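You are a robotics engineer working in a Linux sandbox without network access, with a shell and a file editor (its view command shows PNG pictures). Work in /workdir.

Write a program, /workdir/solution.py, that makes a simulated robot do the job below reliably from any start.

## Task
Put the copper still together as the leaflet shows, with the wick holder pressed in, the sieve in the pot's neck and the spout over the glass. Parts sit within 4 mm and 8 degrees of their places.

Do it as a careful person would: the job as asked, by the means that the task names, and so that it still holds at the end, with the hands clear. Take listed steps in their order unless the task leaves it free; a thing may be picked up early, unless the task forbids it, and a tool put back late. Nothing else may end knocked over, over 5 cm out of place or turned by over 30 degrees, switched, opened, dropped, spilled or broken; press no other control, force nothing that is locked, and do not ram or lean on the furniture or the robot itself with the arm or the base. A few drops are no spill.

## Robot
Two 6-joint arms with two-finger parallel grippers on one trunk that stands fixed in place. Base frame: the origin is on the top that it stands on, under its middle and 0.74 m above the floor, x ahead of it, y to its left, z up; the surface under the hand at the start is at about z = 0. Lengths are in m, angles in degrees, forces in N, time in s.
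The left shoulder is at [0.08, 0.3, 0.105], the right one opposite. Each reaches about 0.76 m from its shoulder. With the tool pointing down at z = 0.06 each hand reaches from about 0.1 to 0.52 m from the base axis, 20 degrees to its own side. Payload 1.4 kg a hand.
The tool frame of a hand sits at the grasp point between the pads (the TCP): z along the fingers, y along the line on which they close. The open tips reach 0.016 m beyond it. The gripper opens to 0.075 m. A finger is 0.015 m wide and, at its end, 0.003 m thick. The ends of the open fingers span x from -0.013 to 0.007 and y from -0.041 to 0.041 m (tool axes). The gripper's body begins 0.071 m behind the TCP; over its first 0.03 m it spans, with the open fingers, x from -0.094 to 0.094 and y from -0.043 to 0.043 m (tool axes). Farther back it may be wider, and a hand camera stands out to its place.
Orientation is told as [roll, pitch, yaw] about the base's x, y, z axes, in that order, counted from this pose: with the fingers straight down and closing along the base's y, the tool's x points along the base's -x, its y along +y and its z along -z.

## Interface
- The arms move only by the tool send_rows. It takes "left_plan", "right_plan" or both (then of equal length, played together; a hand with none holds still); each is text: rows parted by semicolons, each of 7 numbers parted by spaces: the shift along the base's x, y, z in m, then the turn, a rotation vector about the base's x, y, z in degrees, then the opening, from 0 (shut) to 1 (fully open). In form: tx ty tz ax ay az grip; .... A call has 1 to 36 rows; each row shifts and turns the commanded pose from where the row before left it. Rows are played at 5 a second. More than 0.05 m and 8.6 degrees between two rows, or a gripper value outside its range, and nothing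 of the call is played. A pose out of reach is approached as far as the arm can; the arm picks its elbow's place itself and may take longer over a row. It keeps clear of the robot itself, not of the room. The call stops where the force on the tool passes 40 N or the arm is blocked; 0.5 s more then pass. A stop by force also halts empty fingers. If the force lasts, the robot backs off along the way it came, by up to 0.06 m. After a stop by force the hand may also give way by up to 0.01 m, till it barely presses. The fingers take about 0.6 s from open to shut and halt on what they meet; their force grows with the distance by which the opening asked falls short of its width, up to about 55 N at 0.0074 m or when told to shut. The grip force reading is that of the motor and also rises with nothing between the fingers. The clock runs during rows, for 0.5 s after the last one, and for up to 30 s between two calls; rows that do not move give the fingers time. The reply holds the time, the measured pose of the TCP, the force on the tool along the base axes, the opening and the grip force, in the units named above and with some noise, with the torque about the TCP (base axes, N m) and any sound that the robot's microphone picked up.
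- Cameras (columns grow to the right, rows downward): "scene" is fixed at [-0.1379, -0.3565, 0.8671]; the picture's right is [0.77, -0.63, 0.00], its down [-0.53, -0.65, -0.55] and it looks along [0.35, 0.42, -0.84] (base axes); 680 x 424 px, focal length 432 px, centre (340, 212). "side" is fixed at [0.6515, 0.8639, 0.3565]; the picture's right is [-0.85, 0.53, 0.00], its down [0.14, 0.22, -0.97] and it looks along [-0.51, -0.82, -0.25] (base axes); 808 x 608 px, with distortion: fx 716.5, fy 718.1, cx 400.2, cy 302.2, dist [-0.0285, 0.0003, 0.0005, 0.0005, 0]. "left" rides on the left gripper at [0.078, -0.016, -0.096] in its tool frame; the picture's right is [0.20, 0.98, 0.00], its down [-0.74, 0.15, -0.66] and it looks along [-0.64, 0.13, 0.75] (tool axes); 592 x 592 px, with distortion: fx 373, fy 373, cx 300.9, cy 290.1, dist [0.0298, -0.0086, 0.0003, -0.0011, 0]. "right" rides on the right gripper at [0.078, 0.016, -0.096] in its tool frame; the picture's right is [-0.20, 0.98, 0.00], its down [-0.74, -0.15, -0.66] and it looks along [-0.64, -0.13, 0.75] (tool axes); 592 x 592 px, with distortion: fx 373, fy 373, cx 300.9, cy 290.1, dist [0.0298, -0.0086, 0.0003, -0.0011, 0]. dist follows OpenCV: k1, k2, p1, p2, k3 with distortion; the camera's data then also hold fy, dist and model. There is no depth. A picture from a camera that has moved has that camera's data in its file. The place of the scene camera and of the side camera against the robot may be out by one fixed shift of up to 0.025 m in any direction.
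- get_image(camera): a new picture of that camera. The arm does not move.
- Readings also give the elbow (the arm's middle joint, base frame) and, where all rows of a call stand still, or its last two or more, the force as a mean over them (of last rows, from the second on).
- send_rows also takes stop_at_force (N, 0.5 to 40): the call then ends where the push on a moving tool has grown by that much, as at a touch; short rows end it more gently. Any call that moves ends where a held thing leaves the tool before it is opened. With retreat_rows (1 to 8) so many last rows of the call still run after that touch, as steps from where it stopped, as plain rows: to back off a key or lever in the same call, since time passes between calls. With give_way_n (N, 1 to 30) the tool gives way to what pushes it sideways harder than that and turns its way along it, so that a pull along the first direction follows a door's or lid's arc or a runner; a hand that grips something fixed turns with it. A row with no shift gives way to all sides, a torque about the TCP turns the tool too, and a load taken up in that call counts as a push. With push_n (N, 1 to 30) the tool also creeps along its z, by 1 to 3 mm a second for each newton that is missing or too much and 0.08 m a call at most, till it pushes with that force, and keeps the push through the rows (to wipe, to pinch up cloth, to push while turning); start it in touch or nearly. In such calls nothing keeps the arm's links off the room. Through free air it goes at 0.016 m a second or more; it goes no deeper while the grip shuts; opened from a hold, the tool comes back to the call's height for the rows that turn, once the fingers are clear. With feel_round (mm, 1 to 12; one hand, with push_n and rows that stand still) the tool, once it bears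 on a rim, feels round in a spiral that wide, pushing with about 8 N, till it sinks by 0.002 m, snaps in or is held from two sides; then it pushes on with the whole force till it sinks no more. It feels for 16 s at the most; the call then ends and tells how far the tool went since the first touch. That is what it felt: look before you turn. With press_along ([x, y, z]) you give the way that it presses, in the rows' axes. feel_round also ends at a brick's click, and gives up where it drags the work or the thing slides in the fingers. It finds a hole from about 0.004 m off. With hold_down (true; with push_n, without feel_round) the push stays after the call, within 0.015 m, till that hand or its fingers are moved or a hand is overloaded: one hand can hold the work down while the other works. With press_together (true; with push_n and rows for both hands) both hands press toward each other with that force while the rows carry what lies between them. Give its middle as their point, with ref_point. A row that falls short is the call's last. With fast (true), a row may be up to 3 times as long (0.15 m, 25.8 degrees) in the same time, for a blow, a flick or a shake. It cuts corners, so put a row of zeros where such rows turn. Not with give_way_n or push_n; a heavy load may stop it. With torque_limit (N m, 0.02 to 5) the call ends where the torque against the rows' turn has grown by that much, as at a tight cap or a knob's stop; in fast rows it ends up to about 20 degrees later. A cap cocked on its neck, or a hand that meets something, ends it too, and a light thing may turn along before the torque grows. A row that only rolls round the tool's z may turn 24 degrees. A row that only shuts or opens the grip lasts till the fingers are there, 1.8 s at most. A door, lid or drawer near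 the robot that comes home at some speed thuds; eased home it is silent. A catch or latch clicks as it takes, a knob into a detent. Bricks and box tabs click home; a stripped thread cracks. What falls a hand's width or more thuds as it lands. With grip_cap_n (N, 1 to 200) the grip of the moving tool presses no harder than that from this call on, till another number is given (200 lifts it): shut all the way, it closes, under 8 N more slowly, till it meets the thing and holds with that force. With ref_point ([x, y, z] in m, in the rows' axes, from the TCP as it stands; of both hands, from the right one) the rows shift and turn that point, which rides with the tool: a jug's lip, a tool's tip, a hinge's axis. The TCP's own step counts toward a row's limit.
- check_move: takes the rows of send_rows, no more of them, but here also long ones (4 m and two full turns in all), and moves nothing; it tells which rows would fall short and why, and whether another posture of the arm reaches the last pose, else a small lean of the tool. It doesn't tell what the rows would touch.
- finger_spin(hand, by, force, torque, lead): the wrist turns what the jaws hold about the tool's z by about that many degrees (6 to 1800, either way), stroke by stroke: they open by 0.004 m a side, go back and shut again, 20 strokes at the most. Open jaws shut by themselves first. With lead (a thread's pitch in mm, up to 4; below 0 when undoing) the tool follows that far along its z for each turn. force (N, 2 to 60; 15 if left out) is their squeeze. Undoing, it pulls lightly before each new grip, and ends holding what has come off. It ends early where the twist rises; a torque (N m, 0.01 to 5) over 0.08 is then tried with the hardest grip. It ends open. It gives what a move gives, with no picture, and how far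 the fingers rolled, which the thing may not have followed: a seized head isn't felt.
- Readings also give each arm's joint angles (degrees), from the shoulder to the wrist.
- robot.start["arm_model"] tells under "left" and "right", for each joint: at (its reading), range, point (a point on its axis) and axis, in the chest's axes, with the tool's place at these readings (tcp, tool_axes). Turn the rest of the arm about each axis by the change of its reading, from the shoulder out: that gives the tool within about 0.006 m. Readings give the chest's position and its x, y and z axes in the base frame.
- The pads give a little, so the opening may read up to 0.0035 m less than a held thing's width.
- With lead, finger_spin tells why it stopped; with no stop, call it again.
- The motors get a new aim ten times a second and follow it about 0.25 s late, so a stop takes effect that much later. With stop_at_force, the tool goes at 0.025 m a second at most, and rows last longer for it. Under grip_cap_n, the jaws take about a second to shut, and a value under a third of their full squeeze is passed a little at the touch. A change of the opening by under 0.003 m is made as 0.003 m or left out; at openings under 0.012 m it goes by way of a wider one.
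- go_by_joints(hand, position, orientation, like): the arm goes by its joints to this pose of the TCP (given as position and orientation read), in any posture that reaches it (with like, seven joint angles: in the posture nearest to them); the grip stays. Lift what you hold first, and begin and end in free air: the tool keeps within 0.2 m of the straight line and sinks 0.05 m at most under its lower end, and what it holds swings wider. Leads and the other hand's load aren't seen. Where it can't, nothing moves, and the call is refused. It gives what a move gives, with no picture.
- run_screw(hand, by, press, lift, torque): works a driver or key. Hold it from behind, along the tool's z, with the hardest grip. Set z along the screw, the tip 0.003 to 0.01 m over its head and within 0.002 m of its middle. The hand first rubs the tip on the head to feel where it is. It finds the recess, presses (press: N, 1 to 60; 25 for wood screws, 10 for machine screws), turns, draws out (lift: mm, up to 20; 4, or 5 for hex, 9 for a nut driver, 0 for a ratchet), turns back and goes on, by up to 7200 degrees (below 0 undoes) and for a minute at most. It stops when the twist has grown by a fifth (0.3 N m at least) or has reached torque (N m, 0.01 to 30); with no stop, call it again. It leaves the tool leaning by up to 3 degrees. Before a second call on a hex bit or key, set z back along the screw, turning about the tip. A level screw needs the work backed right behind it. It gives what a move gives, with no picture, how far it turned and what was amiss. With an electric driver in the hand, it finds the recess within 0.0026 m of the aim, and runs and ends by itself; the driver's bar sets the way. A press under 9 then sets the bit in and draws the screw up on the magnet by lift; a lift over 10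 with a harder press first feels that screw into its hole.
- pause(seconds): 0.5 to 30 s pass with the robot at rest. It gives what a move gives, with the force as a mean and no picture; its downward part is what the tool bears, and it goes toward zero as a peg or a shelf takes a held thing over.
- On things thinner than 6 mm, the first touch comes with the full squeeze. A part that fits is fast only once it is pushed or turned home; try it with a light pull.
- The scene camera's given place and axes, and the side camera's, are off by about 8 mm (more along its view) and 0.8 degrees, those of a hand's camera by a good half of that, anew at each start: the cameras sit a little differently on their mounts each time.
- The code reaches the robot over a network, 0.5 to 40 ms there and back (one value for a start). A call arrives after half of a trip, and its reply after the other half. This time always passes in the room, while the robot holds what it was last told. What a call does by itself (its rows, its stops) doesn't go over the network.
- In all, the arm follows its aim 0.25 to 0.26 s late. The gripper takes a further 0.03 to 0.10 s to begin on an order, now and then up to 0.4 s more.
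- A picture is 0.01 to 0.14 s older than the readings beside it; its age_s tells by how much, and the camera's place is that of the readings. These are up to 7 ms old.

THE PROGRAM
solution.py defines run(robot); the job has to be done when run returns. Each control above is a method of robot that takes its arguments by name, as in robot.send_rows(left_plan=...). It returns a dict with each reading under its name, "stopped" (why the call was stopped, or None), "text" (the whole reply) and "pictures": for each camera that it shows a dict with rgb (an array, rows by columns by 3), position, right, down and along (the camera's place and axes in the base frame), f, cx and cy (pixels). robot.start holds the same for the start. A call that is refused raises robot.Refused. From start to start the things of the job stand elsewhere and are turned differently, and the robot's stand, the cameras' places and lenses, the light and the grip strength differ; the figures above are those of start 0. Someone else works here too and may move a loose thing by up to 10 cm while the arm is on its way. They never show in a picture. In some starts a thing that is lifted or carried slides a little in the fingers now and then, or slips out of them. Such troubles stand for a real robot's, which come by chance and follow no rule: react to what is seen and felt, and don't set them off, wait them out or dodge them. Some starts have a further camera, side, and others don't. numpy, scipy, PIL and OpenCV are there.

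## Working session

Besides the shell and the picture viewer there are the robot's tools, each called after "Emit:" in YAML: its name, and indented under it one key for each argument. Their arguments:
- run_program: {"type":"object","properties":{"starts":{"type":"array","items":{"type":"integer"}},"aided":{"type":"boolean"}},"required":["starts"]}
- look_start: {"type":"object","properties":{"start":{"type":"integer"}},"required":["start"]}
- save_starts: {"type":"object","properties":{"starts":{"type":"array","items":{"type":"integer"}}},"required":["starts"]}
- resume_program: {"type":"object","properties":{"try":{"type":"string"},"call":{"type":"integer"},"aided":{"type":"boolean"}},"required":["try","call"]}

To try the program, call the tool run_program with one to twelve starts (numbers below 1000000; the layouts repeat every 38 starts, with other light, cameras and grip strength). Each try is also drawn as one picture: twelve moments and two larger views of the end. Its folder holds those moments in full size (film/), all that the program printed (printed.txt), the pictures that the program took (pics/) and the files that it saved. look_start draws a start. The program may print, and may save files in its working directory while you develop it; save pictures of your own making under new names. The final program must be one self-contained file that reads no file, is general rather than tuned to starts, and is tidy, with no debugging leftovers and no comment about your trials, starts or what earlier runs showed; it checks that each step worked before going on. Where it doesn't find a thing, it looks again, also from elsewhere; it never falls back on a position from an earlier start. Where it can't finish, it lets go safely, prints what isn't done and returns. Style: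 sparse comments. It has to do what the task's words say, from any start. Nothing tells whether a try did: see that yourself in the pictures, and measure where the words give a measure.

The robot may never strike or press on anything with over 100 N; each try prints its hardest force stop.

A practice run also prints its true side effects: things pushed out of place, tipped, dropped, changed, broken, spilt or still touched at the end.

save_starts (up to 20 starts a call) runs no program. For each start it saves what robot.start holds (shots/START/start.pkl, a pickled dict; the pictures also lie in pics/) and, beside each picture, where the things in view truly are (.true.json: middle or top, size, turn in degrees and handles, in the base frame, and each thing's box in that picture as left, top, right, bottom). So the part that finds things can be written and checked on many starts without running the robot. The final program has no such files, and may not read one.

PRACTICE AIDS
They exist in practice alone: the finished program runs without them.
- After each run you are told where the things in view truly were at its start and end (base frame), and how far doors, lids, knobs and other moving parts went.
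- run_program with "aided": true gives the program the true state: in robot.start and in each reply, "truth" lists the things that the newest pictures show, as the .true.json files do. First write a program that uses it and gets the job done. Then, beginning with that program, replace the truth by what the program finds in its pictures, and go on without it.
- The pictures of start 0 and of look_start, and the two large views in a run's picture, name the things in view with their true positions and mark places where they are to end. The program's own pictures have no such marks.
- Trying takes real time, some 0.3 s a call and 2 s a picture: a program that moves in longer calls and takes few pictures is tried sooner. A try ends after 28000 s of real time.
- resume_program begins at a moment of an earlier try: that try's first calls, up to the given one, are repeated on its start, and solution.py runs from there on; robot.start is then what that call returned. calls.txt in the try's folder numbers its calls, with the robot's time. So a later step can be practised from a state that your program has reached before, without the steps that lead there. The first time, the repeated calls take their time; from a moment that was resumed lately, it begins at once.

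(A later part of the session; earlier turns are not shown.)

```bash
cd /workdir; cat src/g_sight.py
```

```text
from f_net import *


# ---------------------------------------------------------------- fitting the models to a picture

ROWS = 448
NUMBER = {name: k for k, name in enumerate(SHAPES)}
OWNED = (OWNER[:, None] == np.arange(len(SHAPES))).astype(np.float32)
TURNS = {'board': 36, 'trivet': 24, 'pail': 18, 'pipe': 24}
TILTS = {'burner': (0, 90, 137, 180), 'wick': (90, 0, 62, 137), 'trivet': (0, 68, 180), 'pot': (0, 80, 118, 180),
         'sieve': (0, 113), 'column': (0, 90, 180), 'dome': (0, 70, 108), 'glass': (0, 90, 180), 'pail': (0, 90, 180),
         'coil': (90,), 'pipe': (0, 94), 'thermometer': (0, 57, 90, 180)}
ROLLS = {'trivet': (-30,), 'pail': (60, 120, 180, 240, 300), 'pipe': (87.3, -87.3)}
SPOUT, STAND = LABELS.index('pail spout'), [LABELS.index('board rim'), LABELS.index('board stand')]
STANDING = np.array([0.02, 0.02, 0.1 * MM, 0.002, 0.002, 0.2])
LYING = np.array([0.02, 0.02, 2 * MM, 0.2, 0.2, 0.2])
ANYHOW = np.array([0.02, 0.02, 0.02, 0.3, 0.3, 0.3])
Outline = namedtuple('Outline', 'body points along channels')
Match = namedtuple('Match', 'score worst area shown spout', defaults=(0, 0, 0, 0, 0))
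Find = namedtuple('Find', 'match pose doubt')
Probes = namedtuple('Probes', 'chance rays shares openness depth')


def sample(im, p, *channel):
    """Bilinear values of a picture at the points p (column, row)."""
    x, y = np.clip(p[..., 0], 0, im.shape[1] - 1.001), np.clip(p[..., 1], 0, im.shape[0] - 1.001)
    i, j = y.astype(int), x.astype(int)
    u, v = x - j, y - i
    return ((im[(i, j, *channel)] * (1 - u) + im[(i, j + 1, *channel)] * u) * (1 - v)
            + (im[(i + 1, j, *channel)] * (1 - u) + im[(i + 1, j + 1, *channel)] * u) * v)


def edgels(rgb):
    """Sub-pixel edge points: place, normal and contrast."""
    im = cv2.GaussianBlur(np.sqrt(rgb.astype(np.float32) / 255), (0, 0), 0.9)
    im = im @ np.array([[0.4, 1.3, 0.6], [0.5, -1.3, 0.6], [0.2, 0, -1.2]], np.float32)
    gx, gy = cv2.Scharr(im, -1, 1, 0, scale=1 / 32), cv2.Scharr(im, -1, 0, 1, scale=1 / 32)
    xx, yy, xy = ((a * b) @ np.ones(3, np.float32) for a, b in ((gx, gx), (gy, gy), (gx, gy)))
    size = np.sqrt((xx + yy + np.hypot(xx - yy, 2 * xy)) / 2)
    size[:4], size[-4:], size[:, :4], size[:, -4:] = 0, 0, 0, 0
    floor = max(0.005, 2.2 * float(np.median(size[::3, ::3])))
    y, x = np.nonzero(size > floor)
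    angle = np.arctan2(2 * xy[y, x], xx[y, x] - yy[y, x]) / 2
    n, p, mid = np.c_[np.cos(angle), np.sin(angle)], np.c_[x, y].astype(np.float32), size[y, x]
    step = n / abs(n).max(1, keepdims=True)
    a, b = sample(size, p - step), sample(size, p + step)
    ok = (mid > a) & (mid >= b) & (np.minimum(a, b) > 0)
    a, b, mid = np.log(a[ok]), np.log(b[ok]), np.log(mid[ok])
    return p[ok] + step[ok] * (0.5 * (a - b) / (a + b - 2 * mid - 1e-9))[:, None], n[ok], np.exp(mid) / floor


def doubled(n):
    return np.c_[n[:, 0] ** 2 - n[:, 1] ** 2, 2 * n[:, 0] * n[:, 1]]


def twists(frames):
    """Motions (shift at the origin, turn) per unit of each error, from frames at no error and at 1e-6 of each."""
    step = offset(frames[:1], frames[1:]) / 1e-6
    return np.c_[step[:, :3] + np.cross(frames[0, :3, 3], step[:, 3:]), step[:, 3:]].T


def attitudes(name, tilts):
    return [spin(1, angle * DEG) @ spin(2, roll * DEG) for angle in tilts
            for roll in (ROLLS.get(name, (0,)) if angle % 180 else (0,))]


def stencils(pixels):
    """For each set of pixels, the cells that it fills in a coarse grid laid over it."""
    low, high = pixels.min(1, keepdims=True), pixels.max(1, keepdims=True)
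    cells = ((pixels - (low + high) / 2) / (high - low).max(2, keepdims=True) * 11.9 + 6).astype(int) @ [12, 1]
    filled = np.zeros((len(pixels), 144), bool)
    filled[np.arange(len(pixels))[:, None], cells] = True
    return filled


def bulk(name):
    """The middle and the radius of what the thing is recognised by."""
    return (np.array([0.13, 0, 0.055]), 0.05) if name == 'board' else (SHAPES[name].centre, SHAPES[name].radius)


def lowest(name, T):
    skin = SHAPES[name].skin
    return (T[..., 2, :3] @ skin[:, :3].T - skin[:, 3]).min(-1) + T[..., 2, 3]


class Sight:
    """A picture from a hand camera, and the means to bring the world into line with it."""

    def __init__(self, world, arm, shot, seated=()):
        self.world, self.arm, self.rng = world, arm, np.random.default_rng(0)
        self.focal, self.middle = shot['f'], np.array([shot['cx'], shot['cy']])
        K = np.array([[shot['f'], 0, shot['cx']], [0, shot.get('fy', shot['f']), shot['cy']], [0, 0, 1]])
        ideal = np.array([[shot['f'], 0, shot['cx']], [0, shot['f'], shot['cy']], [0, 0, 1]])
        self.size = np.array([shot['rgb'].shape[1], ROWS])
        maps = cv2.initUndistortRectifyMap(K, np.array(shot.get('dist', [0.0] * 5)), None, ideal, self.size, cv2.CV_32F)
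        self.rgb = cv2.remap(shot['rgb'], *maps, cv2.INTER_LINEAR, borderMode=cv2.BORDER_REPLICATE)
        self.aim()
        chance = segment(self.rgb, layers()) * self.expected(seated)[..., OWNER]
        chance /= chance.sum(-1, keepdims=True)
        self.labels = chance.argmax(-1)
        self.chance = np.dstack([chance, chance @ OWNED, 0 * chance[..., 0]])
        self.edges = edgels(self.rgb)

    def expected(self, seated):
        """How likely each thing is at each of the net's pixels: a well known part hardly shows up elsewhere."""
        world, odds = self.world, np.ones((len(SHAPES) + 1, *self.size[::-1] // 2), np.float32)
        for name in PARTS:
            if world.proof.get(name, 0) > 0.55 and not world.holder(name):
                odds[NUMBER[name]] = 0.01 if name in seated else 0.15
                if self.in_view(name):
                    pixels = self.project(apply(world.where(name), SHAPES[name].balls[:, :3]))
                    hull = cv2.convexHull((pixels / 2).astype(np.int32))
                    cv2.fillConvexPoly(odds[NUMBER[name]], hull, 1)
                    cv2.polylines(odds[NUMBER[name]], [hull], True, 1, int(min(20 + 3 * self.doubt(name), 200)))
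        return odds.transpose(1, 2, 0)

    def aim(self):
        self.tool = self.arm.tool()
        self.camera = self.tool @ self.arm.lens()
        self.eye = self.camera[:3, 3]

    def rays(self, pixels):
        return unit(np.c_[(pixels - self.middle) / self.focal, np.ones(len(pixels))]) @ self.camera[:3, :3].T

    def project(self, points):
        v = (points - self.eye) @ self.camera[:3, :3]
        return v[..., :2] / np.maximum(v[..., 2:], 0.01) * self.focal + self.middle

    def inside(self, pixels):
        return ((pixels > 4) & (pixels < self.size - 5)).all(1)

    def frame(self, body):
        return self.world.where(body) if body in SHAPES else fingers(self.tool, self.arm.gap)[body]

    def outlines(self, bodies):
        """The visible edge points of things (by name) and fingers (0, 1), and the net's channels on either side."""
        parts = []
        for k, body in enumerate(bodies):
            T = self.frame(body)
            eye = apply(inv(T), self.eye)
            for solid in SHAPES.get(body, FINGER).solids[:None if body in SHAPES else 2]:
                spacing = max(norm(solid.centre - eye) - 0.7 * solid.radius, 0.08) * 3 / self.focal
                points, along, out = solid.edges(eye, spacing)
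                parts.append(np.c_[apply(T, points), along @ T[:3, :3].T, out @ T[:3, :3].T, np.full(len(points), k)])
        if not parts:
            return []
        parts = np.concatenate(parts)
        parts = parts[self.inside(self.project(parts[:, :3])) & (parts[:, 2] > -MM)]
        to = parts[:, :3] + 0.06 * MM * parts[:, 6:9] - self.eye
        parts = parts[(self.world.cast(self.eye, unit(to))[0] > norm(to) - 0.2 * MM)
                      & ~self.world.behind_robot(self.arm, self.eye, unit(to), norm(to))]
        pixels, normals = self.place(parts[:, :3], parts[:, 3:6])
        sides = self.world.cast(self.eye, self.rays(np.r_[pixels - 1.2 * normals, pixels + 1.2 * normals]))[1].reshape(2, -1).T
        found = []
        for k, body in enumerate(bodies):
            mine, back = parts[:, 9] == k, inv(self.frame(body))
            if body in SHAPES:
                own, whole = OWNER[sides[mine]] == NUMBER[body], len(LABELS) + NUMBER[body]
            else:
                own, whole = sides[mine] == 1, 1
            channels = np.where(own.all(1, keepdims=True), sides[mine], np.where(own, whole, -1))
            if mine.sum() > 5:
                found.append(Outline(body, apply(back, parts[mine, :3]), parts[mine, 3:6] @ back[:3, :3].T, channels))
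        return found

    def place(self, points, along):
        pixels = self.project(points)
        return pixels, unit(self.project(points + 1e-5 * along) - pixels)[:, ::-1] * [-1, 1]

    def to_labels(self, pixels, normals, channels, reach):
        """How far along each normal the net's labels change as the model's do, and how clearly."""
        steps = np.arange(-8, 9) * reach / 6
        p = (pixels[:, None] + steps[:, None] * normals[:, None] - 0.5) / 2
        f = sample(self.chance, p, channels[:, :1]) - sample(self.chance, p, channels[:, 1:])
        fall, at = np.maximum(f[:, :-1] - f[:, 1:], 0), (steps[1:] + steps[:-1]) / 2
        smooth = fall[:, :-2] + 1.5 * fall[:, 1:-1] + fall[:, 2:]
        peak = 1 + (smooth * np.exp(-(at[1:-1] / reach) ** 2)).argmax(1)
        fall *= abs(np.arange(16) - peak[:, None]) <= max(1, 16 / reach)
        height = fall.sum(1)
        return fall @ at / (height + 1e-9), np.minimum(height, 1) ** 2

    def to_edges(self, pixels, normals, sigma):
        """The same for the edges in the picture, each of which goes to its nearest model point."""
        p, n, contrast = self.edges
        scale = 2 * (sigma + 1)
        far, to = cKDTree(np.c_[pixels, scale * doubled(normals)]).query(
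            np.c_[p, scale * doubled(n)], distance_upper_bound=2.5 * sigma + 2)
        ok = np.isfinite(far)
        to = to[ok]
        miss = dot(p[ok] - pixels[to], normals[to])
        weight = np.minimum(contrast[ok] / 4, 1) * np.exp(-0.5 * (miss / sigma) ** 2 - (1 - dot(n[ok], normals[to]) ** 2) / 0.05)
        total = np.bincount(to, weight, len(pixels))
        return np.bincount(to, weight * miss, len(pixels)) / (total + 1e-9), np.minimum(total / 3, 1)

    def motions(self, bodies):
        """For each body, how it moves against the camera with each number of the world's state."""
        world, found, tools = self.world, {}, {}
        for arm in {self.arm, *filter(None, map(world.holder, bodies))}:
            errors = arm.error + 1e-6 * np.eye(25, 24, -1)
            frames, tools[arm] = arm.tool(error=errors), np.zeros((6, len(world.cov)))
            tools[arm][:, world.slots[arm.hand]] = twists(frames)
            if arm is self.arm:
                camera = np.zeros((6, len(world.cov)))
                camera[:, world.slots[arm.hand]] = twists(frames @ arm.lens(errors))
        for body in bodies:
            arm = world.holder(body) if body in SHAPES else self.arm
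            found[body] = (tools[arm] if arm else 0) - camera
            if body in SHAPES:
                frames = nudge(world.poses[body], 1e-6 * np.eye(7, 6, -1))
                found[body][:, world.slots[body]] = twists(arm.tool() @ frames if arm else frames)
        return found

    def rates(self, points, normals):
        """How far each point's image moves along its normal with each component of a motion."""
        v = (points - self.eye) @ self.camera[:3, :3]
        g = self.focal / v[:, 2:] * np.c_[normals, -dot(normals, v[:, :2]) / v[:, 2]] @ self.camera[:3, :3].T
        return np.c_[g, np.cross(points, g)]

    def doubt(self, name):
        """The standard deviation of the thing's place in the picture, in pixels."""
        rows = self.rates(np.tile(self.world.centre(name), (2, 1)), np.eye(2)) @ self.motions([name])[name]
        return np.sqrt(np.trace(rows @ self.world.cov @ rows.T))

    def misfit(self, middle):
        """The covariance of the false motion that faults of a model make up, chiefly along the line of sight."""
        shifts = np.c_[np.r_[MISFIT[1] * np.eye(3), [MISFIT[2] * (middle - self.eye)]], np.zeros((4, 3))]
        modes = np.r_[shifts, MISFIT[3] * np.c_[np.cross(middle, np.eye(3)), np.eye(3)]]
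        return modes.T @ modes

    def fit(self, bodies, rounds, cov, before=None):
        """Moves the world's state to suit the picture. A round is a reach for the labels and a sigma for the edges."""
        world = self.world
        before, x = before or (world.state(), np.zeros(len(cov)))
        motions, H = self.motions(bodies), 0 * cov
        for reach, sigma in rounds:
            outlines = self.outlines(bodies)
            for _ in range(3 if outlines else 0):
                frames = [self.frame(o.body) for o in outlines]
                points = np.concatenate([apply(T, o.points) for T, o in zip(frames, outlines)])
                pixels, normals = self.place(points, np.concatenate([o.along @ T[:3, :3].T for T, o in zip(frames, outlines)]))
                channels = np.concatenate([o.channels for o in outlines])
                weight, pull = np.zeros((2, len(points)))
                some = channels[:, 0] != channels[:, 1]
                miss, clear = self.to_labels(pixels[some], normals[some], channels[some], reach)
                weight[some] = clear / (1 + (miss / (0.6 * reach - 1.3)) ** 2) ** 2 * min(0.1, 0.5 / reach) * LABEL_TRUST
                pull[some] = weight[some] * miss
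                if sigma:
                    miss, clear = self.to_edges(pixels, normals, sigma)
                    weight, pull = weight + 0.18 * clear / sigma ** 2, pull + 0.18 * clear / sigma ** 2 * miss
                near = 1 / (1 + (MISFIT[0] * self.focal / norm(points - self.eye)) ** 2)
                rates, H, g, first = self.rates(points, normals), 0 * cov, 0 * x, 0
                for o in outlines:
                    rows = slice(first, first := first + len(o.points))
                    share = {0: 0.3, 1: 0.3, 'leaflet': 0.3, 'board': 2}.get(o.body, 1) / (1 + len(o.points) / 300) * near[rows]
                    h = rates[rows].T * share * weight[rows] @ rates[rows]
                    cap = motions[o.body].T @ np.linalg.inv(np.eye(6) + h @ self.misfit(points[rows].mean(0)) * (sigma > 0))
                    H, g = H + cap @ h @ motions[o.body], g + cap @ (share * pull[rows] @ rates[rows])
                x = np.linalg.solve(np.eye(len(x)) + cov @ H, cov @ (g + H @ x))
                world.restore(before, x)
                self.aim()
        return (before, x), H

    # ------------------------------------------------------------ how well a pose suits the picture

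    def probes(self, name, low, high):
        """Some of the net's pixels in a window, and how far each is open to the thing."""
        pad = 0.2 * (high - low).max() + 6
        (left, top), (right, bottom) = np.clip([low - pad, high + pad], 0, self.size - 1).astype(int) // 2
        labels = self.labels[top:bottom + 1, left:right + 1]
< truncated lines 270-279 >
... NUMBER[other] for other in SHAPES if other not in self.world.poses and other != name]
        hidden = np.maximum(chance[:, [1, *unknown]].sum(1), self.world.behind_robot(self.arm, self.eye, rays, np.minimum(depth, 0.6)))
        openness = 1 - 0.9 * hidden * (1 - chance[:, len(LABELS) + NUMBER[name]])
        return Probes(chance, rays, shares * openness, openness, depth)

    def match(self, name, T, probes):
        """The overlap of the thing at T with the net's labels, and the way from its middle to theirs."""
        chance, rays, shares, openness, depth = probes
        t, kind = SHAPES[name].cast(T, self.eye, rays)
        kinds = np.flatnonzero(OWNER == NUMBER[name])
        drawn = (kind[:, None] == kinds) & (t < depth + 2 * MM)[:, None]
        drawn, seen = np.c_[drawn, drawn.any(1)], chance[:, [*kinds, len(LABELS) + NUMBER[name]]]
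        both, either = shares @ (drawn * seen), shares @ np.maximum(drawn, seen) + 1e-6
        weights = np.sqrt(either) * np.r_[np.ones(len(kinds)), len(kinds)]
        middles = [unit((shares * mask[:, -1]) @ rays) for mask in (drawn, seen)]
        score, area = weights @ (both / either) / weights.sum(), shares @ drawn[:, -1]
        shown, spout = area / (shares / openness @ np.isfinite(t) + 1), (both * both / either)[:-1] @ (kinds == SPOUT)
        return Match(score, ((both + 25) / (either + 25)).min(), area, shown, spout), middles

    def extent(self, name, T):
        balls = SHAPES[name].balls[:, :3]
        pixels = self.project(apply(T, balls))
        return pixels.min(0), pixels.max(0), self.inside(pixels).mean()

    def check(self, name):
        T = self.world.where(name)
        low, high, inside = self.extent(name, T)
        if (high < 0).any() or (low > self.size).any() or (apply(T, SHAPES[name].centre) - self.eye) @ self.camera[:3, 2] < 0.02:
            return Match(worst=1)
        match = self.match(name, T, self.probes(name, low, high))[0]
        return match._replace(shown=match.shown * inside)

    def level(self, rays, height):
        return self.eye + rays * np.minimum((height - self.eye[2]) / np.minimum(rays[..., 2:], -1e-3), 2)

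    def blob(self, name):
        """The pixels of the largest patch that the net takes for the thing, or for the board's stand."""
        mask = (self.chance[..., STAND if name == 'board' else [len(LABELS) + NUMBER[name]]].sum(-1) > 0.5).astype(np.uint8)
        if name not in self.world.last_seen:
            spots = self.level(self.rays(2.0 * np.c_[columns, rows]), bulk(name)[0][2])
            mask[rows, columns] = self.world.on_table(spots, 0.3 if name in FIXTURES else 0.1)
        if mask.sum() < 14:
            return None
        patches = cv2.connectedComponents(cv2.dilate(mask, np.ones((3 + int(mask.sum() ** 0.5 / 2),) * 2, np.uint8)))[1] * mask
        pixels = 2 * np.argwhere(patches == 1 + np.bincount(patches.ravel())[1:].argmax())[:, ::-1] + 0.5
        return pixels if len(pixels) >= 14 else None

    def resting(self, name, tilts):
        """The attitudes with these tilts, at all headings."""
        if name == 'leaflet':
            yield from spin(2, heading(self.world.where('board')) + np.array([-0.15, 0, 0.15]))
        for R in attitudes(name, tilts) if name != 'leaflet' else ():
            count = TURNS.get(name, 1) if abs(R[2, 2]) > 0.999 else 16
            yield from spin(2, np.arange(count) * 2 * np.pi / count / (3 if name == 'trivet' and count > 16 else 1)) @ R

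    def leaning(self, name, pixels):
        """Attitudes of any kind, each unlike the others, whose silhouettes are most like the patch."""
        shape, turns = SHAPES[name], pose(Rotation.random(2500 if name in ROLLS else 500, self.rng).as_matrix())
        points = apply(turns, self.rng.permutation(shape.skin[:, :3])[:500] - shape.centre)
        points += self.level(self.rays(pixels.mean(0)[None])[0], shape.radius / 2)
        drawn, seen = stencils(self.project(points)), stencils(pixels[None])
        turns = turns[np.argsort(-(drawn & seen).sum(1) / (drawn | seen).sum(1))]
        for _ in range(45):
            yield (best := turns[0])
            turns = turns[dot(turns, best).sum(1) < 3.88] if name in ROLLS else turns[turns[..., 2] @ best[:, 2] < 0.96]

    def guesses(self, name, turns, floor, pixels, probes):
        """Poses under the patch, best first: at rest on a floor of that height, or else as far off as its size tells."""
        sight, found = self.rays(pixels.mean(0)[None])[0], []
        area = probes.shares @ probes.chance[:, len(LABELS) + NUMBER[name]]
        for T in turns:
            T = shift(UP * ((floor or 0) - lowest(name, T))) @ T
            centre = apply(T, bulk(name)[0])
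            T = shift((self.level(sight, centre[2]) - centre) * [1, 1, 0]) @ T
            for _ in range({'board': 0, 'leaflet': 5}.get(name, 2)):
                match, (drawn, seen) = self.match(name, T, probes)
                if match.area > 0 and floor is None:
                    T = shift(norm(apply(T, bulk(name)[0]) - self.eye) * (seen * np.sqrt(match.area / area) - drawn)) @ T
                elif match.area > 0:
                    T = shift((self.level(seen, centre[2]) - self.level(drawn, centre[2])) * [1, 1, 0]) @ T
            found.append((self.match(name, T, probes)[0].score, T))
        found = [T for _, T in sorted(found, key=lambda pair: -pair[0]) if norm(T[:3, 3] - self.eye) < 0.8]
        if name == 'coil':
            return [T @ spin(2, turn) for T in found[:2] for turn in np.arange(3) * 2 * np.pi / 3]
        return found[:3]

    def polish(self, name, T, doubt, probes, modes=None):
        """Fits the thing alone, from T on. It may move by its doubt, or else in the given ways."""
        world, before, cov = self.world, self.world.state(), 0 * self.world.cov
        world.poses[name], cov[world.block(name)] = T, np.diag(doubt ** 2) if modes is None else modes.T @ modes
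        low, high, _ = self.extent(name, world.where(name))
        self.fit([name], [(np.clip((high - low).max() / 6, 6, 30), 0), (6, 0)], cov)
        found = Find(self.match(name, world.where(name), probes)[0], world.poses[name], doubt)
        world.restore(before)
        return found

    def locate(self, name, pixels):
        """The pose that suits the patch best. Unlikely ones have to suit it clearly better."""
        window = (0 * self.size, self.size) if name in FIXTURES else (pixels.min(0), pixels.max(0))
        probes, best, tilts = self.probes(name, *window), Find(Match(), None, None), TILTS.get(name, (0,))
        if name == 'pipe':
            ways = [((0,), 10.5 * MM, 0), (tilts[1:], 0, 0.03)]
        else:
            ways = [(tilts, 0, 0)] if name in ('wick', 'thermometer') else [(tilts[:1], 0, 0), (tilts[1:], 0, 0.03)]
        ways = [(self.resting(name, some), *more) for some, *more in ways]
        if name in self.world.last_seen and name in PARTS:
            ways.append((self.leaning(name, pixels), None, 0.04))
        for some, floor, margin in ways:
            if best.match.score > 0.88 - margin:
                break
            found = [self.polish(name, T, ANYHOW if floor is None else rest_doubt(name, T), probes)
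                     for T in self.guesses(name, some, floor, pixels, probes)]
            for find in sorted(found, key=lambda find: -find.match.score):
                if find.match.score > best.match.score + margin and lowest(name, find.pose) > -8 * MM:
                    best = find
                    break
        return best

    def regain(self, name, old):
        """Seeks the load anew between the fingers, in which it may have swung or slid. Returns a better pose, or None."""
        world, down, starts = self.world, -self.tool[2, :3] * [1, 0, 1], [self.world.poses[name]]
        probes = self.probes(name, *(self.extent(name, world.where(name))[:2] if old.score > 0.5 else (0 * self.size, self.size)))
        if old.score <= 0.5:
            starts = [shift(slid * down + PADS) @ spin(1, swung * DEG) @ shift(-PADS) @ starts[0]
                      for swung in range(-90, 91, 15) for slid in (0, 8 * MM, 16 * MM)]
            starts.sort(key=lambda T: -self.match(name, self.tool @ T, probes)[0].score)
        best = max((self.polish(name, T, None, probes, wobble(T, self.tool, 2 if old.score > 0.5 else 5)) for T in starts[:4]),
                   key=lambda find: find.match.score)
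        now = self.match(name, world.where(name), probes)[0].score
        return best.pose if best.match.score > max(now + 0.02 + 0.1 * (1 - now), 0.55) else None

    # ------------------------------------------------------------ taking the picture in

    def in_view(self, name):
        T, shape = self.world.where(name), SHAPES[name]
        v = apply(inv(self.camera) @ T, shape.centre)
        return norm(v) - shape.radius < 0.65 and v[2] > 0.8 * abs(v[:2]).max() - 1.5 * shape.radius

    def rough(self, names, before):
        """Brings the middles of the things onto those of their patches."""
        world, (state, x) = self.world, before
        doubts = {name: self.doubt(name) for name in names}
        names = [name for name in names if doubts[name] > 3 and name != 'leaflet']
        for _ in range(2 if names else 0):
            motions, H, g = self.motions(names), 0 * world.cov, 0 * x
            for name in names:
                T, gate = world.where(name), min(3 * doubts[name], 70)
                low, high, shown = self.extent(name, T)
                if shown < 0.5:
                    continue
                probes = self.probes(name, low - gate, high + gate)
                match, middles = self.match(name, T, probes)
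                drawn, seen = self.project(self.eye + np.array(middles))
                area = probes.shares @ probes.chance[:, len(LABELS) + NUMBER[name]]
                if match.area > 60 and 0.45 < area / match.area < 2.2 and norm(seen - drawn) < gate + 8:
                    rows = self.rates(np.tile(world.centre(name), (2, 1)), np.eye(2)) @ motions[name]
                    weight = 1 / (2 + np.sqrt(area) * (0.05 + 0.3 * abs(np.log(area / match.area)))) ** 2
                    H, g = H + weight * rows.T @ rows, g + weight * (seen - drawn) @ rows
            x = np.linalg.solve(np.eye(len(x)) + world.cov @ H, world.cov @ (g + H @ x))
            world.restore(state, x)
            self.aim()
        return (state, x), max([doubts[name] for name in names], default=0)

    def better(self, name, old):
        """A pose that suits the picture clearly better than the known one, or None."""
        world, pixels, (centre, radius) = self.world, self.blob(name), bulk(name)
        if pixels is None or (old.score > 0.2 and len(pixels) < 70) or (name == 'leaflet' and 'board' not in world.poses):
            return None
        spot = self.level(self.rays(pixels.mean(0)[None])[0], centre[2])
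        if 0.25 < np.sqrt(4 * len(pixels)) * norm(spot - self.eye) / self.focal / radius < 2.4:
            world.clues[name] = spot
        elif name not in world.last_seen or len(pixels) < 70:
            return None
        if name in PARTS and not self.inside(np.r_[pixels - 1, pixels + 1]).all() and old.score > 0.2:
            return None
        match, T, _ = found = self.locate(name, pixels)
        if match.score < max(0.6, old.score + 0.06) or match.shown < 0.35 or not self.framed(name, T):
            return None
        if name in world.poses and proof(match) < world.proof[name]:
            if proof(match) < 0.5 or (old.shown < 0.5 and norm(apply(T, SHAPES[name].centre) - world.centre(name)) > 0.14):
                return None
        return found

    def framed(self, name, T):
        """Whether the picture holds enough of the thing to tell its pose."""
        if name == 'leaflet':
            corners = SHAPES[name].solids[0].corners
            corners = apply(T, corners[corners[:, 2] == 0] + 0.02 * UP)
            return (self.inside(self.project(corners)) & unhidden(self.world, self.arm, self.eye, corners, [name])).any()
        return self.extent(name, T)[2] > 0.7

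    def absorb(self, search=SHAPES):
        """Updates the world from the picture, seeking these things anew if need be. Returns how each thing matches."""
        world = self.world
        world.loosen(self.arm.hand, ARM_DOUBT * np.repeat([0.01, 0.25], [18, 6]))
        names = [name for name in world.poses if self.in_view(name)]
        hand, before = [] if self.arm.load else [0, 1], (world.state(), np.zeros(len(world.cov)))
        if world.cov.diagonal()[world.slots[self.arm.hand][6]] > (2 * MM) ** 2:
            before, _ = self.fit(hand, [(40, 0), (20, 0), (8, 0)], world.cov, before)
        before, doubt = self.rough(names, before)
        before, _ = self.fit(names + hand, [(30, 0), (16, 0), (7, 0)][-1 - (doubt > 5) - (doubt > 15):], world.cov, before)
        matches, rounds = {name: self.check(name) for name in names}, [(6, 2), (4, 1.2)]
        for name in search:
            old, slot = matches.get(name, Match()), world.slots[name]
            if name == self.arm.load and old.score < 0.9 and (T := self.regain(name, old)) is not None:
                before[1][slot] = step = offset(before[0][1][name], T)
                world.shake(name, np.r_[[2 * step], wobble(T, self.tool, apart(T, before[0][1][name]) / (5 * MM))])
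                world.poses[name] = T
            elif not world.holder(name) and (old.score < 0.75 or old.worst < 0.35) and (found := self.better(name, old)):
                world.put(name, found.pose, found.doubt * [10, 10, 1, 1, 1, 1])
                world.spout_seen &= name != 'pail'
                before[0][1][name], before[1][slot], rounds = found.pose, 0, [(14, 0), (7, 0), *rounds[-2:]]
                if name == 'board':
                    before, _ = self.fit([name, *hand], [(40, 0), (25, 0)], world.cov, before)
            else:
                continue
            matches[name] = self.check(name)
        names = [name for name, match in matches.items() if match.score > 0.45]
        _, H = self.fit(names + hand, rounds, world.cov, before)
        cov = np.linalg.solve(np.eye(len(H)) + world.cov @ H, world.cov)
        world.cov = (cov + cov.T) / 2
        for name in names:
            matches[name] = self.check(name)
            world.proof[name] = max(world.proof[name], proof(matches[name]))
            world.spout_seen |= matches[name].spout > 25
            world.loosen(name, [0.08 * MM, 0.08 * MM, 0, 0, 0, 0.0003])
        return matches


def proof(match):
    return match.score * min(1, np.sqrt(match.area / 600), match.shown / 0.7)


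def rest_doubt(name, T):
    if name == 'leaflet':
        return np.array([0.03, 0.03, 2 * MM, 0.01, 0.01, 0.2])
    if name == 'pipe' and T[2, 2] > 0.9:
        return np.array([0.02, 0.02, 0.5 * MM, 0.015, 0.015, 0.2])
    return STANDING if abs(T[2, 2]) > 0.999 else LYING


LABEL_TRUST = 1.0
MISFIT = [0.2 * MM, 0.15 * MM, 0.015, 0.1 * DEG]
```

```bash
cd /workdir; cat src/d_world.py
```

```text
from c_models import *


# ---------------------------------------------------------------- the robot's body

def balls_of(*rows):
    return np.array([ball for row in rows for ball in row], float) * MM


LINK_BALLS = [
    balls_of([(0, 0, z, 36) for z in (70, 115, 160, 205)], [(0, 0, 264, 48)]),
    balls_of([(-35, 0, 15, 42), (-60, 0, 55, 36), (-60, 0, 245, 42)], [(-60, 0, z, 32) for z in (95, 130, 165, 200)]),
    balls_of([(0, 0, 40, 38), (-48, 0, 74, 44), (0, 0, 74, 38)]),
    balls_of([(-44, 0, -115, 33), (-44, 0, -148, 33)],
             [(x, y, -83, 19) for x in (-84, -58, -32, -6) for y in (-30, 0, 30)])]
CAMERA_BALLS = balls_of([(0, -8, -130, 12), (25, -11, -125, 10), (50, -14, -119, 10), (86, -18, -107, 14)],
                        [(*apply(mount('left'), MM * np.array([x, y, z - 13.5])) / MM, 7)
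                         for x in (-7.5, 7.5) for y in (-7.5, 7.5) for z in (-7.5, 7.5)])
FINGER_BALLS = balls_of(*([(x, r, z, r) for x in xs] for z, r, xs in (
    (14, 2.3, (-3, 4)), (7, 2.5, (-9, -2, 5)), (0, 3, (-13, -4, 5)), (-8, 3.7, (-18, -7, 4)), (-17, 5, (-23, -10, 3)),
    (-29, 7.5, (-30, -14, 2)), (-44, 10.5, (-37, -18, 0)), (-63, 12, (-84, -67, -50, -33, -16, 0)))))
FOOT_BALLS = balls_of([(0, 0, -75, 45), (0, 0, -35, 45), (0, 0, 0, 62)])
MAST_BALLS = balls_of([(0, 0, 25, 60), (0, 0, 70, 50), (-60, 0, 780, 130)],
                      [(-170 * t, 0, 100 + 500 * t, 28) for t in np.linspace(0, 1, 14)])
PADS = 5 * MM * UP
PLATE = Shape(box((-36, 36), (-100, 100), (0, 8)))
ARM_UNITS = np.repeat([DEG, DEG, MM, DEG, MM, DEG, MM, DEG], 3)
ARM_BIAS = ARM_UNITS * [0, 0.5, 0, 0.4, 0, 0, 0, 1, -2, 0, 0, 0, 1, 0, -3.5, 0, -0.9, 0, 0, 0, 0, 0, 0, 0]
ARM_DOUBT = ARM_UNITS * np.r_[0.5, 0.6, 0.6, 2.3, 1.7, 2.3, 3, 3, 5, 0.4, 0.5, 0.5, 10, 3, 3, 0.3, 0.4, 0.2, [0.6] * 3, [0.12] * 3]


class Arm:
    """An arm: its motor angles, and the errors of its joints, camera, foot and present posture."""

    def __init__(self, hand):
        self.hand, self.error = hand, ARM_BIAS
        self.q, self.gap, self.load = np.zeros(6), FULL, None

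    def base(self, error):
        return shift(foot(self.hand)) @ small(error[..., 12:18])

    def frames(self, q=None, error=None):
        error = self.error if error is None else error
        *rest, tool = (self.base(error) @ T for T in links((self.q if q is None else q) + error[..., :6]))
        return *rest, tool @ small(error[..., 18:])

    def tool(self, q=None, error=None):
        return self.frames(q, error)[-1]

    def lens(self, error=None):
        return mount(self.hand) @ small((self.error if error is None else error)[..., 6:12])

    def solve(self, T):
        return joints(inv(self.base(self.error)) @ T @ inv(small(self.error[18:]))) - self.error[:6]

    def hand_balls(self, gap):
        finger = FINGER_BALLS + [0, gap / 2, 0, 0]
        return np.r_[LINK_BALLS[3], CAMERA_BALLS * [1, SIDE[self.hand], 1, 1], finger, finger * [1, -1, 1, 1]]

    def balls(self, q, gap, extra=np.zeros((0, 4))):
        sets = [*LINK_BALLS[:3], np.r_[self.hand_balls(gap), extra]]
        points = np.concatenate([apply(T, b[:, :3]) for T, b in zip(self.frames(q), sets)], -2)
        return points, np.concatenate(sets)[:, 3]

    def height(self, q):
        points, radii = self.balls(q, self.gap)
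        return (points[..., 2] - radii)[..., len(LINK_BALLS[0]):].min(-1)


# ---------------------------------------------------------------- the scene

def block(xs, ys, zs):
    return Shape(box(*(np.array(span) / MM for span in (xs, ys, zs))))


LEAFLET_ROOM = Shape(Hull([(x, y, z) for x in (-214, 214) for y, z in ((-102, 0), (48, 268), (100, 268), (100, 0))], ''))
ROUND_TABLE = [block((-1.5, -0.66), (-1, 1), (0, 0.35)), block((0.85, 1.5), (-1, 1), (0, 0.35)),
               block((-1.5, 1.5), (0.39, 1), (0, 1))]
BEYOND_SHOULDERS = [block((-1, 1), (0.53, 1.5), (0, 0.3)), block((-1, 1), (-1.5, -0.53), (0, 0.3))]
AHEAD = Shape(Hull([(x, y, z) for y in (-900, 900) for x, z in ((390, 0), (540, 270), (900, 270), (900, 0))], ''),
              box((590, 900), (-900, 900), (0, 1000)))


def separation(a, ra, b, rb):
    """The least gap between two sets of balls, for each row of the first."""
    square = dot(a, a)[..., None] + dot(b, b)[..., None, :] - 2 * a @ b.swapaxes(-1, -2)
    return (np.sqrt(np.maximum(square, 0)) - ra[:, None] - rb).min((-1, -2))


class World:
    """Where everything is thought to be. A held thing's pose is kept in the frame of the tool."""

    def __init__(self):
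        self.arms = {hand: Arm(hand) for hand in SIDE}
        self.poses, self.proof, self.last_seen, self.clues, self.rested, self.spout_seen = {}, {}, {}, {}, {}, False
        self.shunned = {hand: [] for hand in SIDE}
        sizes = {**dict.fromkeys(SIDE, 24), **dict.fromkeys(SHAPES, 6)}
        ends = np.cumsum(list(sizes.values()))
        self.slots = {key: np.arange(end - size, end) for (key, size), end in zip(sizes.items(), ends)}
        self.cov = np.diag(np.r_[ARM_DOUBT, ARM_DOUBT, np.ones(6 * len(SHAPES))] ** 2)

    def holder(self, name):
        return next((arm for arm in self.arms.values() if arm.load == name), None)

    def other(self, arm):
        return next(a for a in self.arms.values() if a is not arm)

    def where(self, name):
        arm = self.holder(name)
        return arm.tool() @ self.poses[name] if arm else self.poses[name]

    def centre(self, name):
        return apply(self.where(name), SHAPES[name].centre)

    def put(self, name, T, doubt, proof=0):
        slot = self.slots[name]
        self.poses[name], self.proof[name] = T, proof
        self.cov[slot], self.cov[:, slot] = 0, 0
        self.cov[slot, slot] = np.square(doubt)

    def forget(self, name):
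        self.last_seen[name] = self.centre(name)
        del self.poses[name], self.proof[name]
        for arm in self.arms.values():
            arm.load = None if arm.load == name else arm.load

    def assume(self, name, T, doubt):
        """Takes it as a measurement that the thing stands at T."""
        slot = self.slots[name]
        gain = self.cov[:, slot] @ np.linalg.inv(self.cov[self.block(name)] + np.diag(np.square(doubt)))
        self.restore(self.state(), gain @ offset(self.poses[name], T))
        self.cov = self.cov - gain @ self.cov[slot]

    def cruise(self):
        """The height above which no loose or unknown thing can be in the way."""
        return 0.11 if {*FIXTURES, 'pipe'} <= set(self.poses) else 0.165

    def on_table(self, points, margin=0.0):
        if 'board' not in self.poses:
            return (abs(points[..., :2] - [0.33, 0]) < [0.3 + margin, 0.55 + margin]).all(-1)
        return (abs(apply(inv(self.poses['board']), points)[..., :2] - [0.055, 0]) < [0.56 + margin, 0.3 + margin]).all(-1)

    def loosen(self, key, doubt):
        slot = self.slots[key][-len(doubt):]
        self.cov[slot, slot] += np.square(doubt)

    def block(self, name):
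        return np.ix_(self.slots[name], self.slots[name])

    def shake(self, name, modes):
        """Adds doubt as to the thing's pose: it may have made any of these steps."""
        self.cov[self.block(name)] += modes.T @ modes

    def state(self):
        return {hand: arm.error for hand, arm in self.arms.items()}, dict(self.poses)

    def restore(self, state, step=None):
        """Goes back to an earlier state, changed by a step."""
        step = np.zeros(len(self.cov)) if step is None else step
        for hand, error in state[0].items():
            self.arms[hand].error = error + step[self.slots[hand]]
        self.poses = {name: nudge(T, step[self.slots[name]]) if step[self.slots[name]].any() else T
                      for name, T in state[1].items()}

    def move(self, arm, q, gap):
        """Takes new readings. What was known of the error of the old posture fades."""
        kept, slot = np.exp(-travel(q, arm.q) / 0.15), self.slots[arm.hand][18:]
        arm.q, arm.gap, arm.error = q, gap, arm.error * np.repeat([1, kept], [18, 6])
        self.cov[slot] *= kept
        self.cov[:, slot] *= kept
        self.loosen(arm.hand, ARM_DOUBT[18:] * np.sqrt(1 - kept ** 2))

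    def obstacles(self, without):
        found = [(LEAFLET_ROOM if name == 'leaflet' else SHAPES[name], self.where(name))
                 for name in self.poses if name not in without]
        found += [(PLATE, shift(foot(hand) * [1, 1, 0])) for hand in SIDE]
        if 'board' in self.poses:
            found += [(shape, self.poses['board']) for shape in ROUND_TABLE]
        else:
            found += [(shape, np.eye(4)) for shape in BEYOND_SHOULDERS]
        return found if 'leaflet' in self.poses else found + [(AHEAD, np.eye(4))]

    def gaps(self, points, radii, without=(), table=True):
        """The distance of each ball from the table and the things on it."""
        flat, r = points.reshape(-1, 3), np.broadcast_to(radii, points.shape[:-1]).ravel()
        gap = np.minimum(flat[:, 2] - r + (0 if table else 1), FAR)
        for shape, T in self.obstacles(without):
            centre, half = apply(T, shape.centre), abs(T[:3, :3]) @ (shape.high - shape.low) / 2
            near = np.flatnonzero(abs(flat[:, 2] - centre[2]) < half[2] + r + gap)
            for k in (1, 0):
                near = near[abs(flat[near, k] - centre[k]) < half[k] + r[near] + gap[near]]
            if len(near):
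                gap[near] = np.minimum(gap[near], shape.distance(apply(inv(T), flat[near])) - r[near])
        return gap.reshape(points.shape[:-1])

    def clearance(self, *how, **more):
        return self.clearances(*how, **more).min(1)

    def clearances(self, arm, q, gap, without=(), load=None, alone=False, tips=1.0):
        """How far the arm keeps from the room and from the robot in each posture. A load is a name and its pose in the tool."""
        extra = np.zeros((0, 4))
        if load:
            extra = SHAPES[load[0]].balls
            extra, without = np.c_[apply(load[1], extra[:, :3]), extra[:, 3]], (*without, load[0])
        points, radii = arm.balls(q, gap, extra)
        upper, hand = len(LINK_BALLS[0]), sum(map(len, LINK_BALLS[:3]))
        best = (self.gaps(points[:, upper:], radii[upper:], without) * np.where(radii[upper:] < 6 * MM, tips, 1)).min(1)
        other = self.other(arm)
        fixed = [MAST_BALLS, FOOT_BALLS + [*foot(other.hand), 0]]
        if not alone:
            fixed.append(np.column_stack(other.balls(other.q, other.gap))[:hand + len(LINK_BALLS[3]) + 4] + [0, 0, 0, 0.02])
            fixed.append([[*other.tool()[:3, 3], 0.06]])
        fixed, own = np.concatenate(fixed), FOOT_BALLS + [*foot(arm.hand), 0.013]
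        some = np.flatnonzero((radii > 0.01) | (np.arange(len(radii)) % 5 == 0))
        far = some[some >= hand]
        body = np.minimum(separation(points[:, some], radii[some], fixed[:, :3], fixed[:, 3]),
                          separation(points[:, far], radii[far], own[:, :3], own[:, 3]))
        body = np.minimum(body, separation(points[:, far], radii[far], points[:, :upper], radii[:upper]))
        return np.c_[best, 1.5 * (body - 0.01)]

    def cast(self, eye, rays, without=()):
        """Distance and class of what each ray meets first."""
        best, kind = np.full(len(rays), np.inf), np.zeros(len(rays), int)
        bodies = [(SHAPES[name], self.where(name)) for name in self.poses if name not in without]
        for arm in self.arms.values():
            bodies += [(PALM, arm.tool()), *((FINGER, T) for T in fingers(arm.tool(), arm.gap))]
        for shape, T in bodies:
            c = apply(T, shape.centre) - eye
            mid = rays @ c
            near = np.flatnonzero((c @ c - mid * mid < shape.radius ** 2) & (mid > -shape.radius))
            if len(near):
                t, face = shape.cast(T, eye, rays[near])
                nearer = t < best[near]
                best[near[nearer]], kind[near[nearer]] = t[nearer], face[nearer]
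        return best, kind

    def behind_robot(self, arm, eye, rays, reach):
        """Which rays meet the mast, a foot or the other arm within their reach."""
        other = self.other(arm)
        balls = np.r_[np.column_stack(other.balls(other.q, other.gap))[:sum(map(len, LINK_BALLS)) + 4], MAST_BALLS,
                      np.column_stack(arm.balls(arm.q, arm.gap))[:len(LINK_BALLS[0])],
                      np.concatenate([FOOT_BALLS + [*foot(hand), 0] for hand in SIDE])]
        c = balls[:, :3] - eye
        mid = rays @ c.T
        return ((mid > 0) & (mid < reach[:, None]) & (dot(c, c) - mid * mid < (balls[:, 3] + 4 * MM) ** 2)).any(1)


def about_pads(T, shifts, turns):
    """Steps for a held thing at T: these shifts, and these turns about the middle of the pads."""
    return np.r_[np.c_[shifts, 0 * shifts], np.c_[np.cross(turns, T[:3, 3] - PADS), turns]]


def wobble(T, tool, size):
    """How a held thing may move between the pads: chiefly by sliding down and by swinging."""
    slides = np.r_[0.25 * MM * np.eye(3), 1.5 * MM * tool[2:3, :3] * [1, 0, 1]]
    return size * about_pads(T, slides, DEG * np.diag([1.2, 2, 1.2]))


def fingers(tool, gap):
    return [tool @ shift([0, s * gap / 2, 0]) @ np.diag([1.0, s, 1, 1]) for s in (1, -1)]


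# ---------------------------------------------------------------- paths

LEVER = np.array([0.45, 0.45, 0.35, 0.25, 0.2, 0.12])


def travel(a, b):
    return norm((a - b) * LEVER)


def grow(arm, ends, passable, rounds, rng):
    """Grows a tree of postures from either end till they meet. Returns the postures between the ends, or None."""
    nodes, parents, sides = ends, np.array([-1, -1]), np.array([0, 1])
    for k in range(2 * rounds):
        mine, others, count = np.flatnonzero(sides == k % 2), np.flatnonzero(sides != k % 2), 48
        near, far = nodes[rng.choice(mine, count)], nodes[rng.choice(others, count)]
        wander = near + rng.uniform(0, 1, (count, 1)) ** 2 * (far - near) + rng.normal(0, 0.35, near.shape)
        moved = rng.normal(0, 1, (count, 6)) * [0.04, 0.04, 0.04, 0, 0, 0.4] + [0, 0, 0.04, 0, 0, 0]
        aims = np.where(rng.random((count, 1)) < 0.5, wander, arm.solve(nudge(arm.tool(near), moved)))
        origin = mine[travel(aims[:, None], nodes[mine]).argmin(1)]
        share = np.minimum(rng.uniform(0.02, 0.14, count) / (travel(aims, nodes[origin]) + 1e-9), 1)
        aims = nodes[origin] + share[:, None] * (aims - nodes[origin])
        ok = passable(nodes[origin], aims)
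        new = len(nodes) + np.arange(ok.sum())
        nodes, parents, sides = np.r_[nodes, aims[ok]], np.r_[parents, origin[ok]], np.r_[sides, 0 * new + k % 2]
        if not len(new):
            continue
        length = travel(nodes[new, None], nodes[others]) * rng.uniform(1, 1.3, (len(new), len(others)))
        order = np.argsort(length.min(1))[:8]
        pairs = np.c_[new[order], others[length.argmin(1)[order]]]
        for pair in pairs[passable(*nodes[pairs.T])][:1]:
            chains = [[i] for i in pair]
            for chain in chains:
                while parents[chain[-1]] > 1:
                    chain.append(parents[chain[-1]])
            return nodes[chains[0] + chains[1]]
    return None


def route(world, arm, goal, gap, rng):
    """Postures that lead to the goal with as wide a berth as can be had, or None. A load stays low and over the table."""
    load = (arm.load, world.poses[arm.load]) if arm.load else None
    ends = np.array([arm.q, goal])
    at_ends, room_at_ends, low_at_ends = world.clearances(arm, ends, gap, load=load), room(ends), arm.height(ends)
    carried = arm.tool(ends) @ load[1] if load else None
    if at_ends[1, 0] < min(at_ends[0, 0], -3 * MM):
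        return None

    def free(q):
        away = slope * travel(q[:, None], ends)
        ok = room(q) > min(room_at_ends.min() - 0.01, 0.03)
        ok &= arm.height(q) > np.minimum((low_at_ends - 5 * MM + 2 * away).min(1), cruise)
        if load:
            T = arm.tool(q) @ load[1]
            ok &= (tilt(T) < tilt(carried).max() + 0.6 * licence) & (T[:, 2, 3] < carried[:, 2, 3].max() + 0.1 * licence)
            ok &= world.on_table(T[:, :3, 3], 0.03 * (licence - 1)) | (away.min(1) < 0.05 * slope * licence)
        if ok.any():
            least = np.minimum((at_ends - 2 * MM + away[ok, :, None]).min(1), berth)
            ok[ok] = (world.clearances(arm, q[ok], gap, load=load) > least).all(1)
        return ok

    def passable(a, b):
        run, u = spread(travel(a, b) / 0.01)
        u += 0.5 / np.bincount(run)[run]
        ok = np.ones(len(a), bool)
        for first in (0, 2, 1, 3):
            some = np.flatnonzero(ok[run] & (np.arange(len(run)) % 4 == first))
            if len(some):
                ok[run[some[~free(a[run[some]] + (b - a)[run[some]] * u[some, None])]]] = False
        return ok

    for berth, slope, licence, rounds in ((0.035, 0.15, 1, 6), (0.025, 0.12, 1, 10), (0.018, 0.08, 2, 15), (0.012, 0.05, 3, 25),
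                                          (0.008, 0.03, 9, 50)):
        cruise = 0 if len(world.poses) == len(SHAPES) and (load or berth < 0.02) else world.cruise()
        if passable(ends[:1], ends[1:])[0]:
            return [goal]
        between = grow(arm, ends, passable, rounds, rng)
        if between is not None:
            nodes = np.r_[ends, between]
            i, j = np.triu_indices(len(nodes), 1)
            cost = np.zeros((len(nodes),) * 2)
            cost[i, j] = (travel(nodes[i], nodes[j]) + 0.05) * passable(nodes[i], nodes[j])
            before, path = dijkstra(cost, directed=False, indices=1, return_predecessors=True)[1], [0]
            while path[-1] > -1 and path[-1] != 1:
                path.append(before[path[-1]])
            if path[-1] == 1:
                return list(nodes[path[1:]])
    return None


# ---------------------------------------------------------------- places to look from

def choose_view(world, arm, points, weights, spans, rng):
    """The posture from which the camera sees most of the weighted points at about their distances, and its worth."""
    count, other = 6000, world.other(arm)
    picks = rng.choice(len(points), count, p=weights / weights.sum())
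    bearing = np.arctan2(*(points[picks] - foot(arm.hand))[:, 1::-1].T)
    turn, pitch, roll = (rng.normal(0, 1, (3, count)).T * [0.7, 0.45, 0.9] + [0, 0.4, 0]).T
    camera = spin(2, bearing + turn) @ spin(1, -pitch) @ pose(DOWN) @ spin(2, roll) @ arm.lens()
    sight = unit(np.c_[rng.uniform(-0.25, 0.25, count), rng.uniform(-0.45, -0.25, count), np.ones(count)])
    sight = (camera[:, :3, :3] @ sight[..., None])[..., 0]
    camera[:, :3, 3] = points[picks] - sight * (spans[picks] * rng.uniform(0.7, 1.4, count))[:, None]
    q = arm.solve(camera @ inv(arm.lens()))
    q = q[(room(q) > 0.06) & (sight[:, 2] < -0.2)][:1200]
    q = q[arm.height(q) > world.cruise() + 5 * MM][:400]
    if not len(q):
        return 0, None
    cameras = arm.tool(q) @ arm.lens()
    shown = quality(cameras, points, spans)
    if other.load:
        lines = unit(points - (other.tool() @ other.lens())[:3, 3])
        shown *= 1.1 - dot(unit(points - cameras[:, None, :3, 3]), lines) ** 2
    price = 1 + 0.7 * travel(q, arm.q)
    order = np.argsort(-(shown @ weights) / price)[:200]
    order = order[(world.clearances(arm, q[order], arm.gap) > [0.03, 0.045 if other.load else 0.03]).all(1)][:12]
    best, now = (0, None), arm.q
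    for k in order:
        some = np.flatnonzero(shown[k])
        arm.q = q[k]
        open_view = unhidden(world, arm, cameras[k, :3, 3], points[some])
        arm.q = now
        best = max(best, ((shown[k] * weights)[some] @ open_view / price[k], q[k]), key=lambda pair: pair[0])
    return best


def quality(cameras, points, spans):
    """How well each camera shows each point, from 0 to 1, if nothing stands between."""
    v = apply(inv(cameras), points)
    reach, drop = norm(v), cameras[..., 2, 3:] - points[:, 2]
    x, y = np.moveaxis(v[..., :2] / np.maximum(v[..., 2:], MM), -1, 0)
    inside = np.clip(np.minimum(0.76 - abs(x), np.minimum(y + 0.74, -0.02 - y)) / 0.15, 0, 1)
    return inside * np.clip(2 - reach / spans, 0, 1) * np.clip(0.25 + drop / reach, 0, 1)


def unhidden(world, arm, eye, points, without=()):
    rays, reach = unit(points - eye), norm(points - eye)
    return (world.cast(eye, rays, without)[0] > reach - 6 * MM) & ~world.behind_robot(arm, eye, rays, reach)
```

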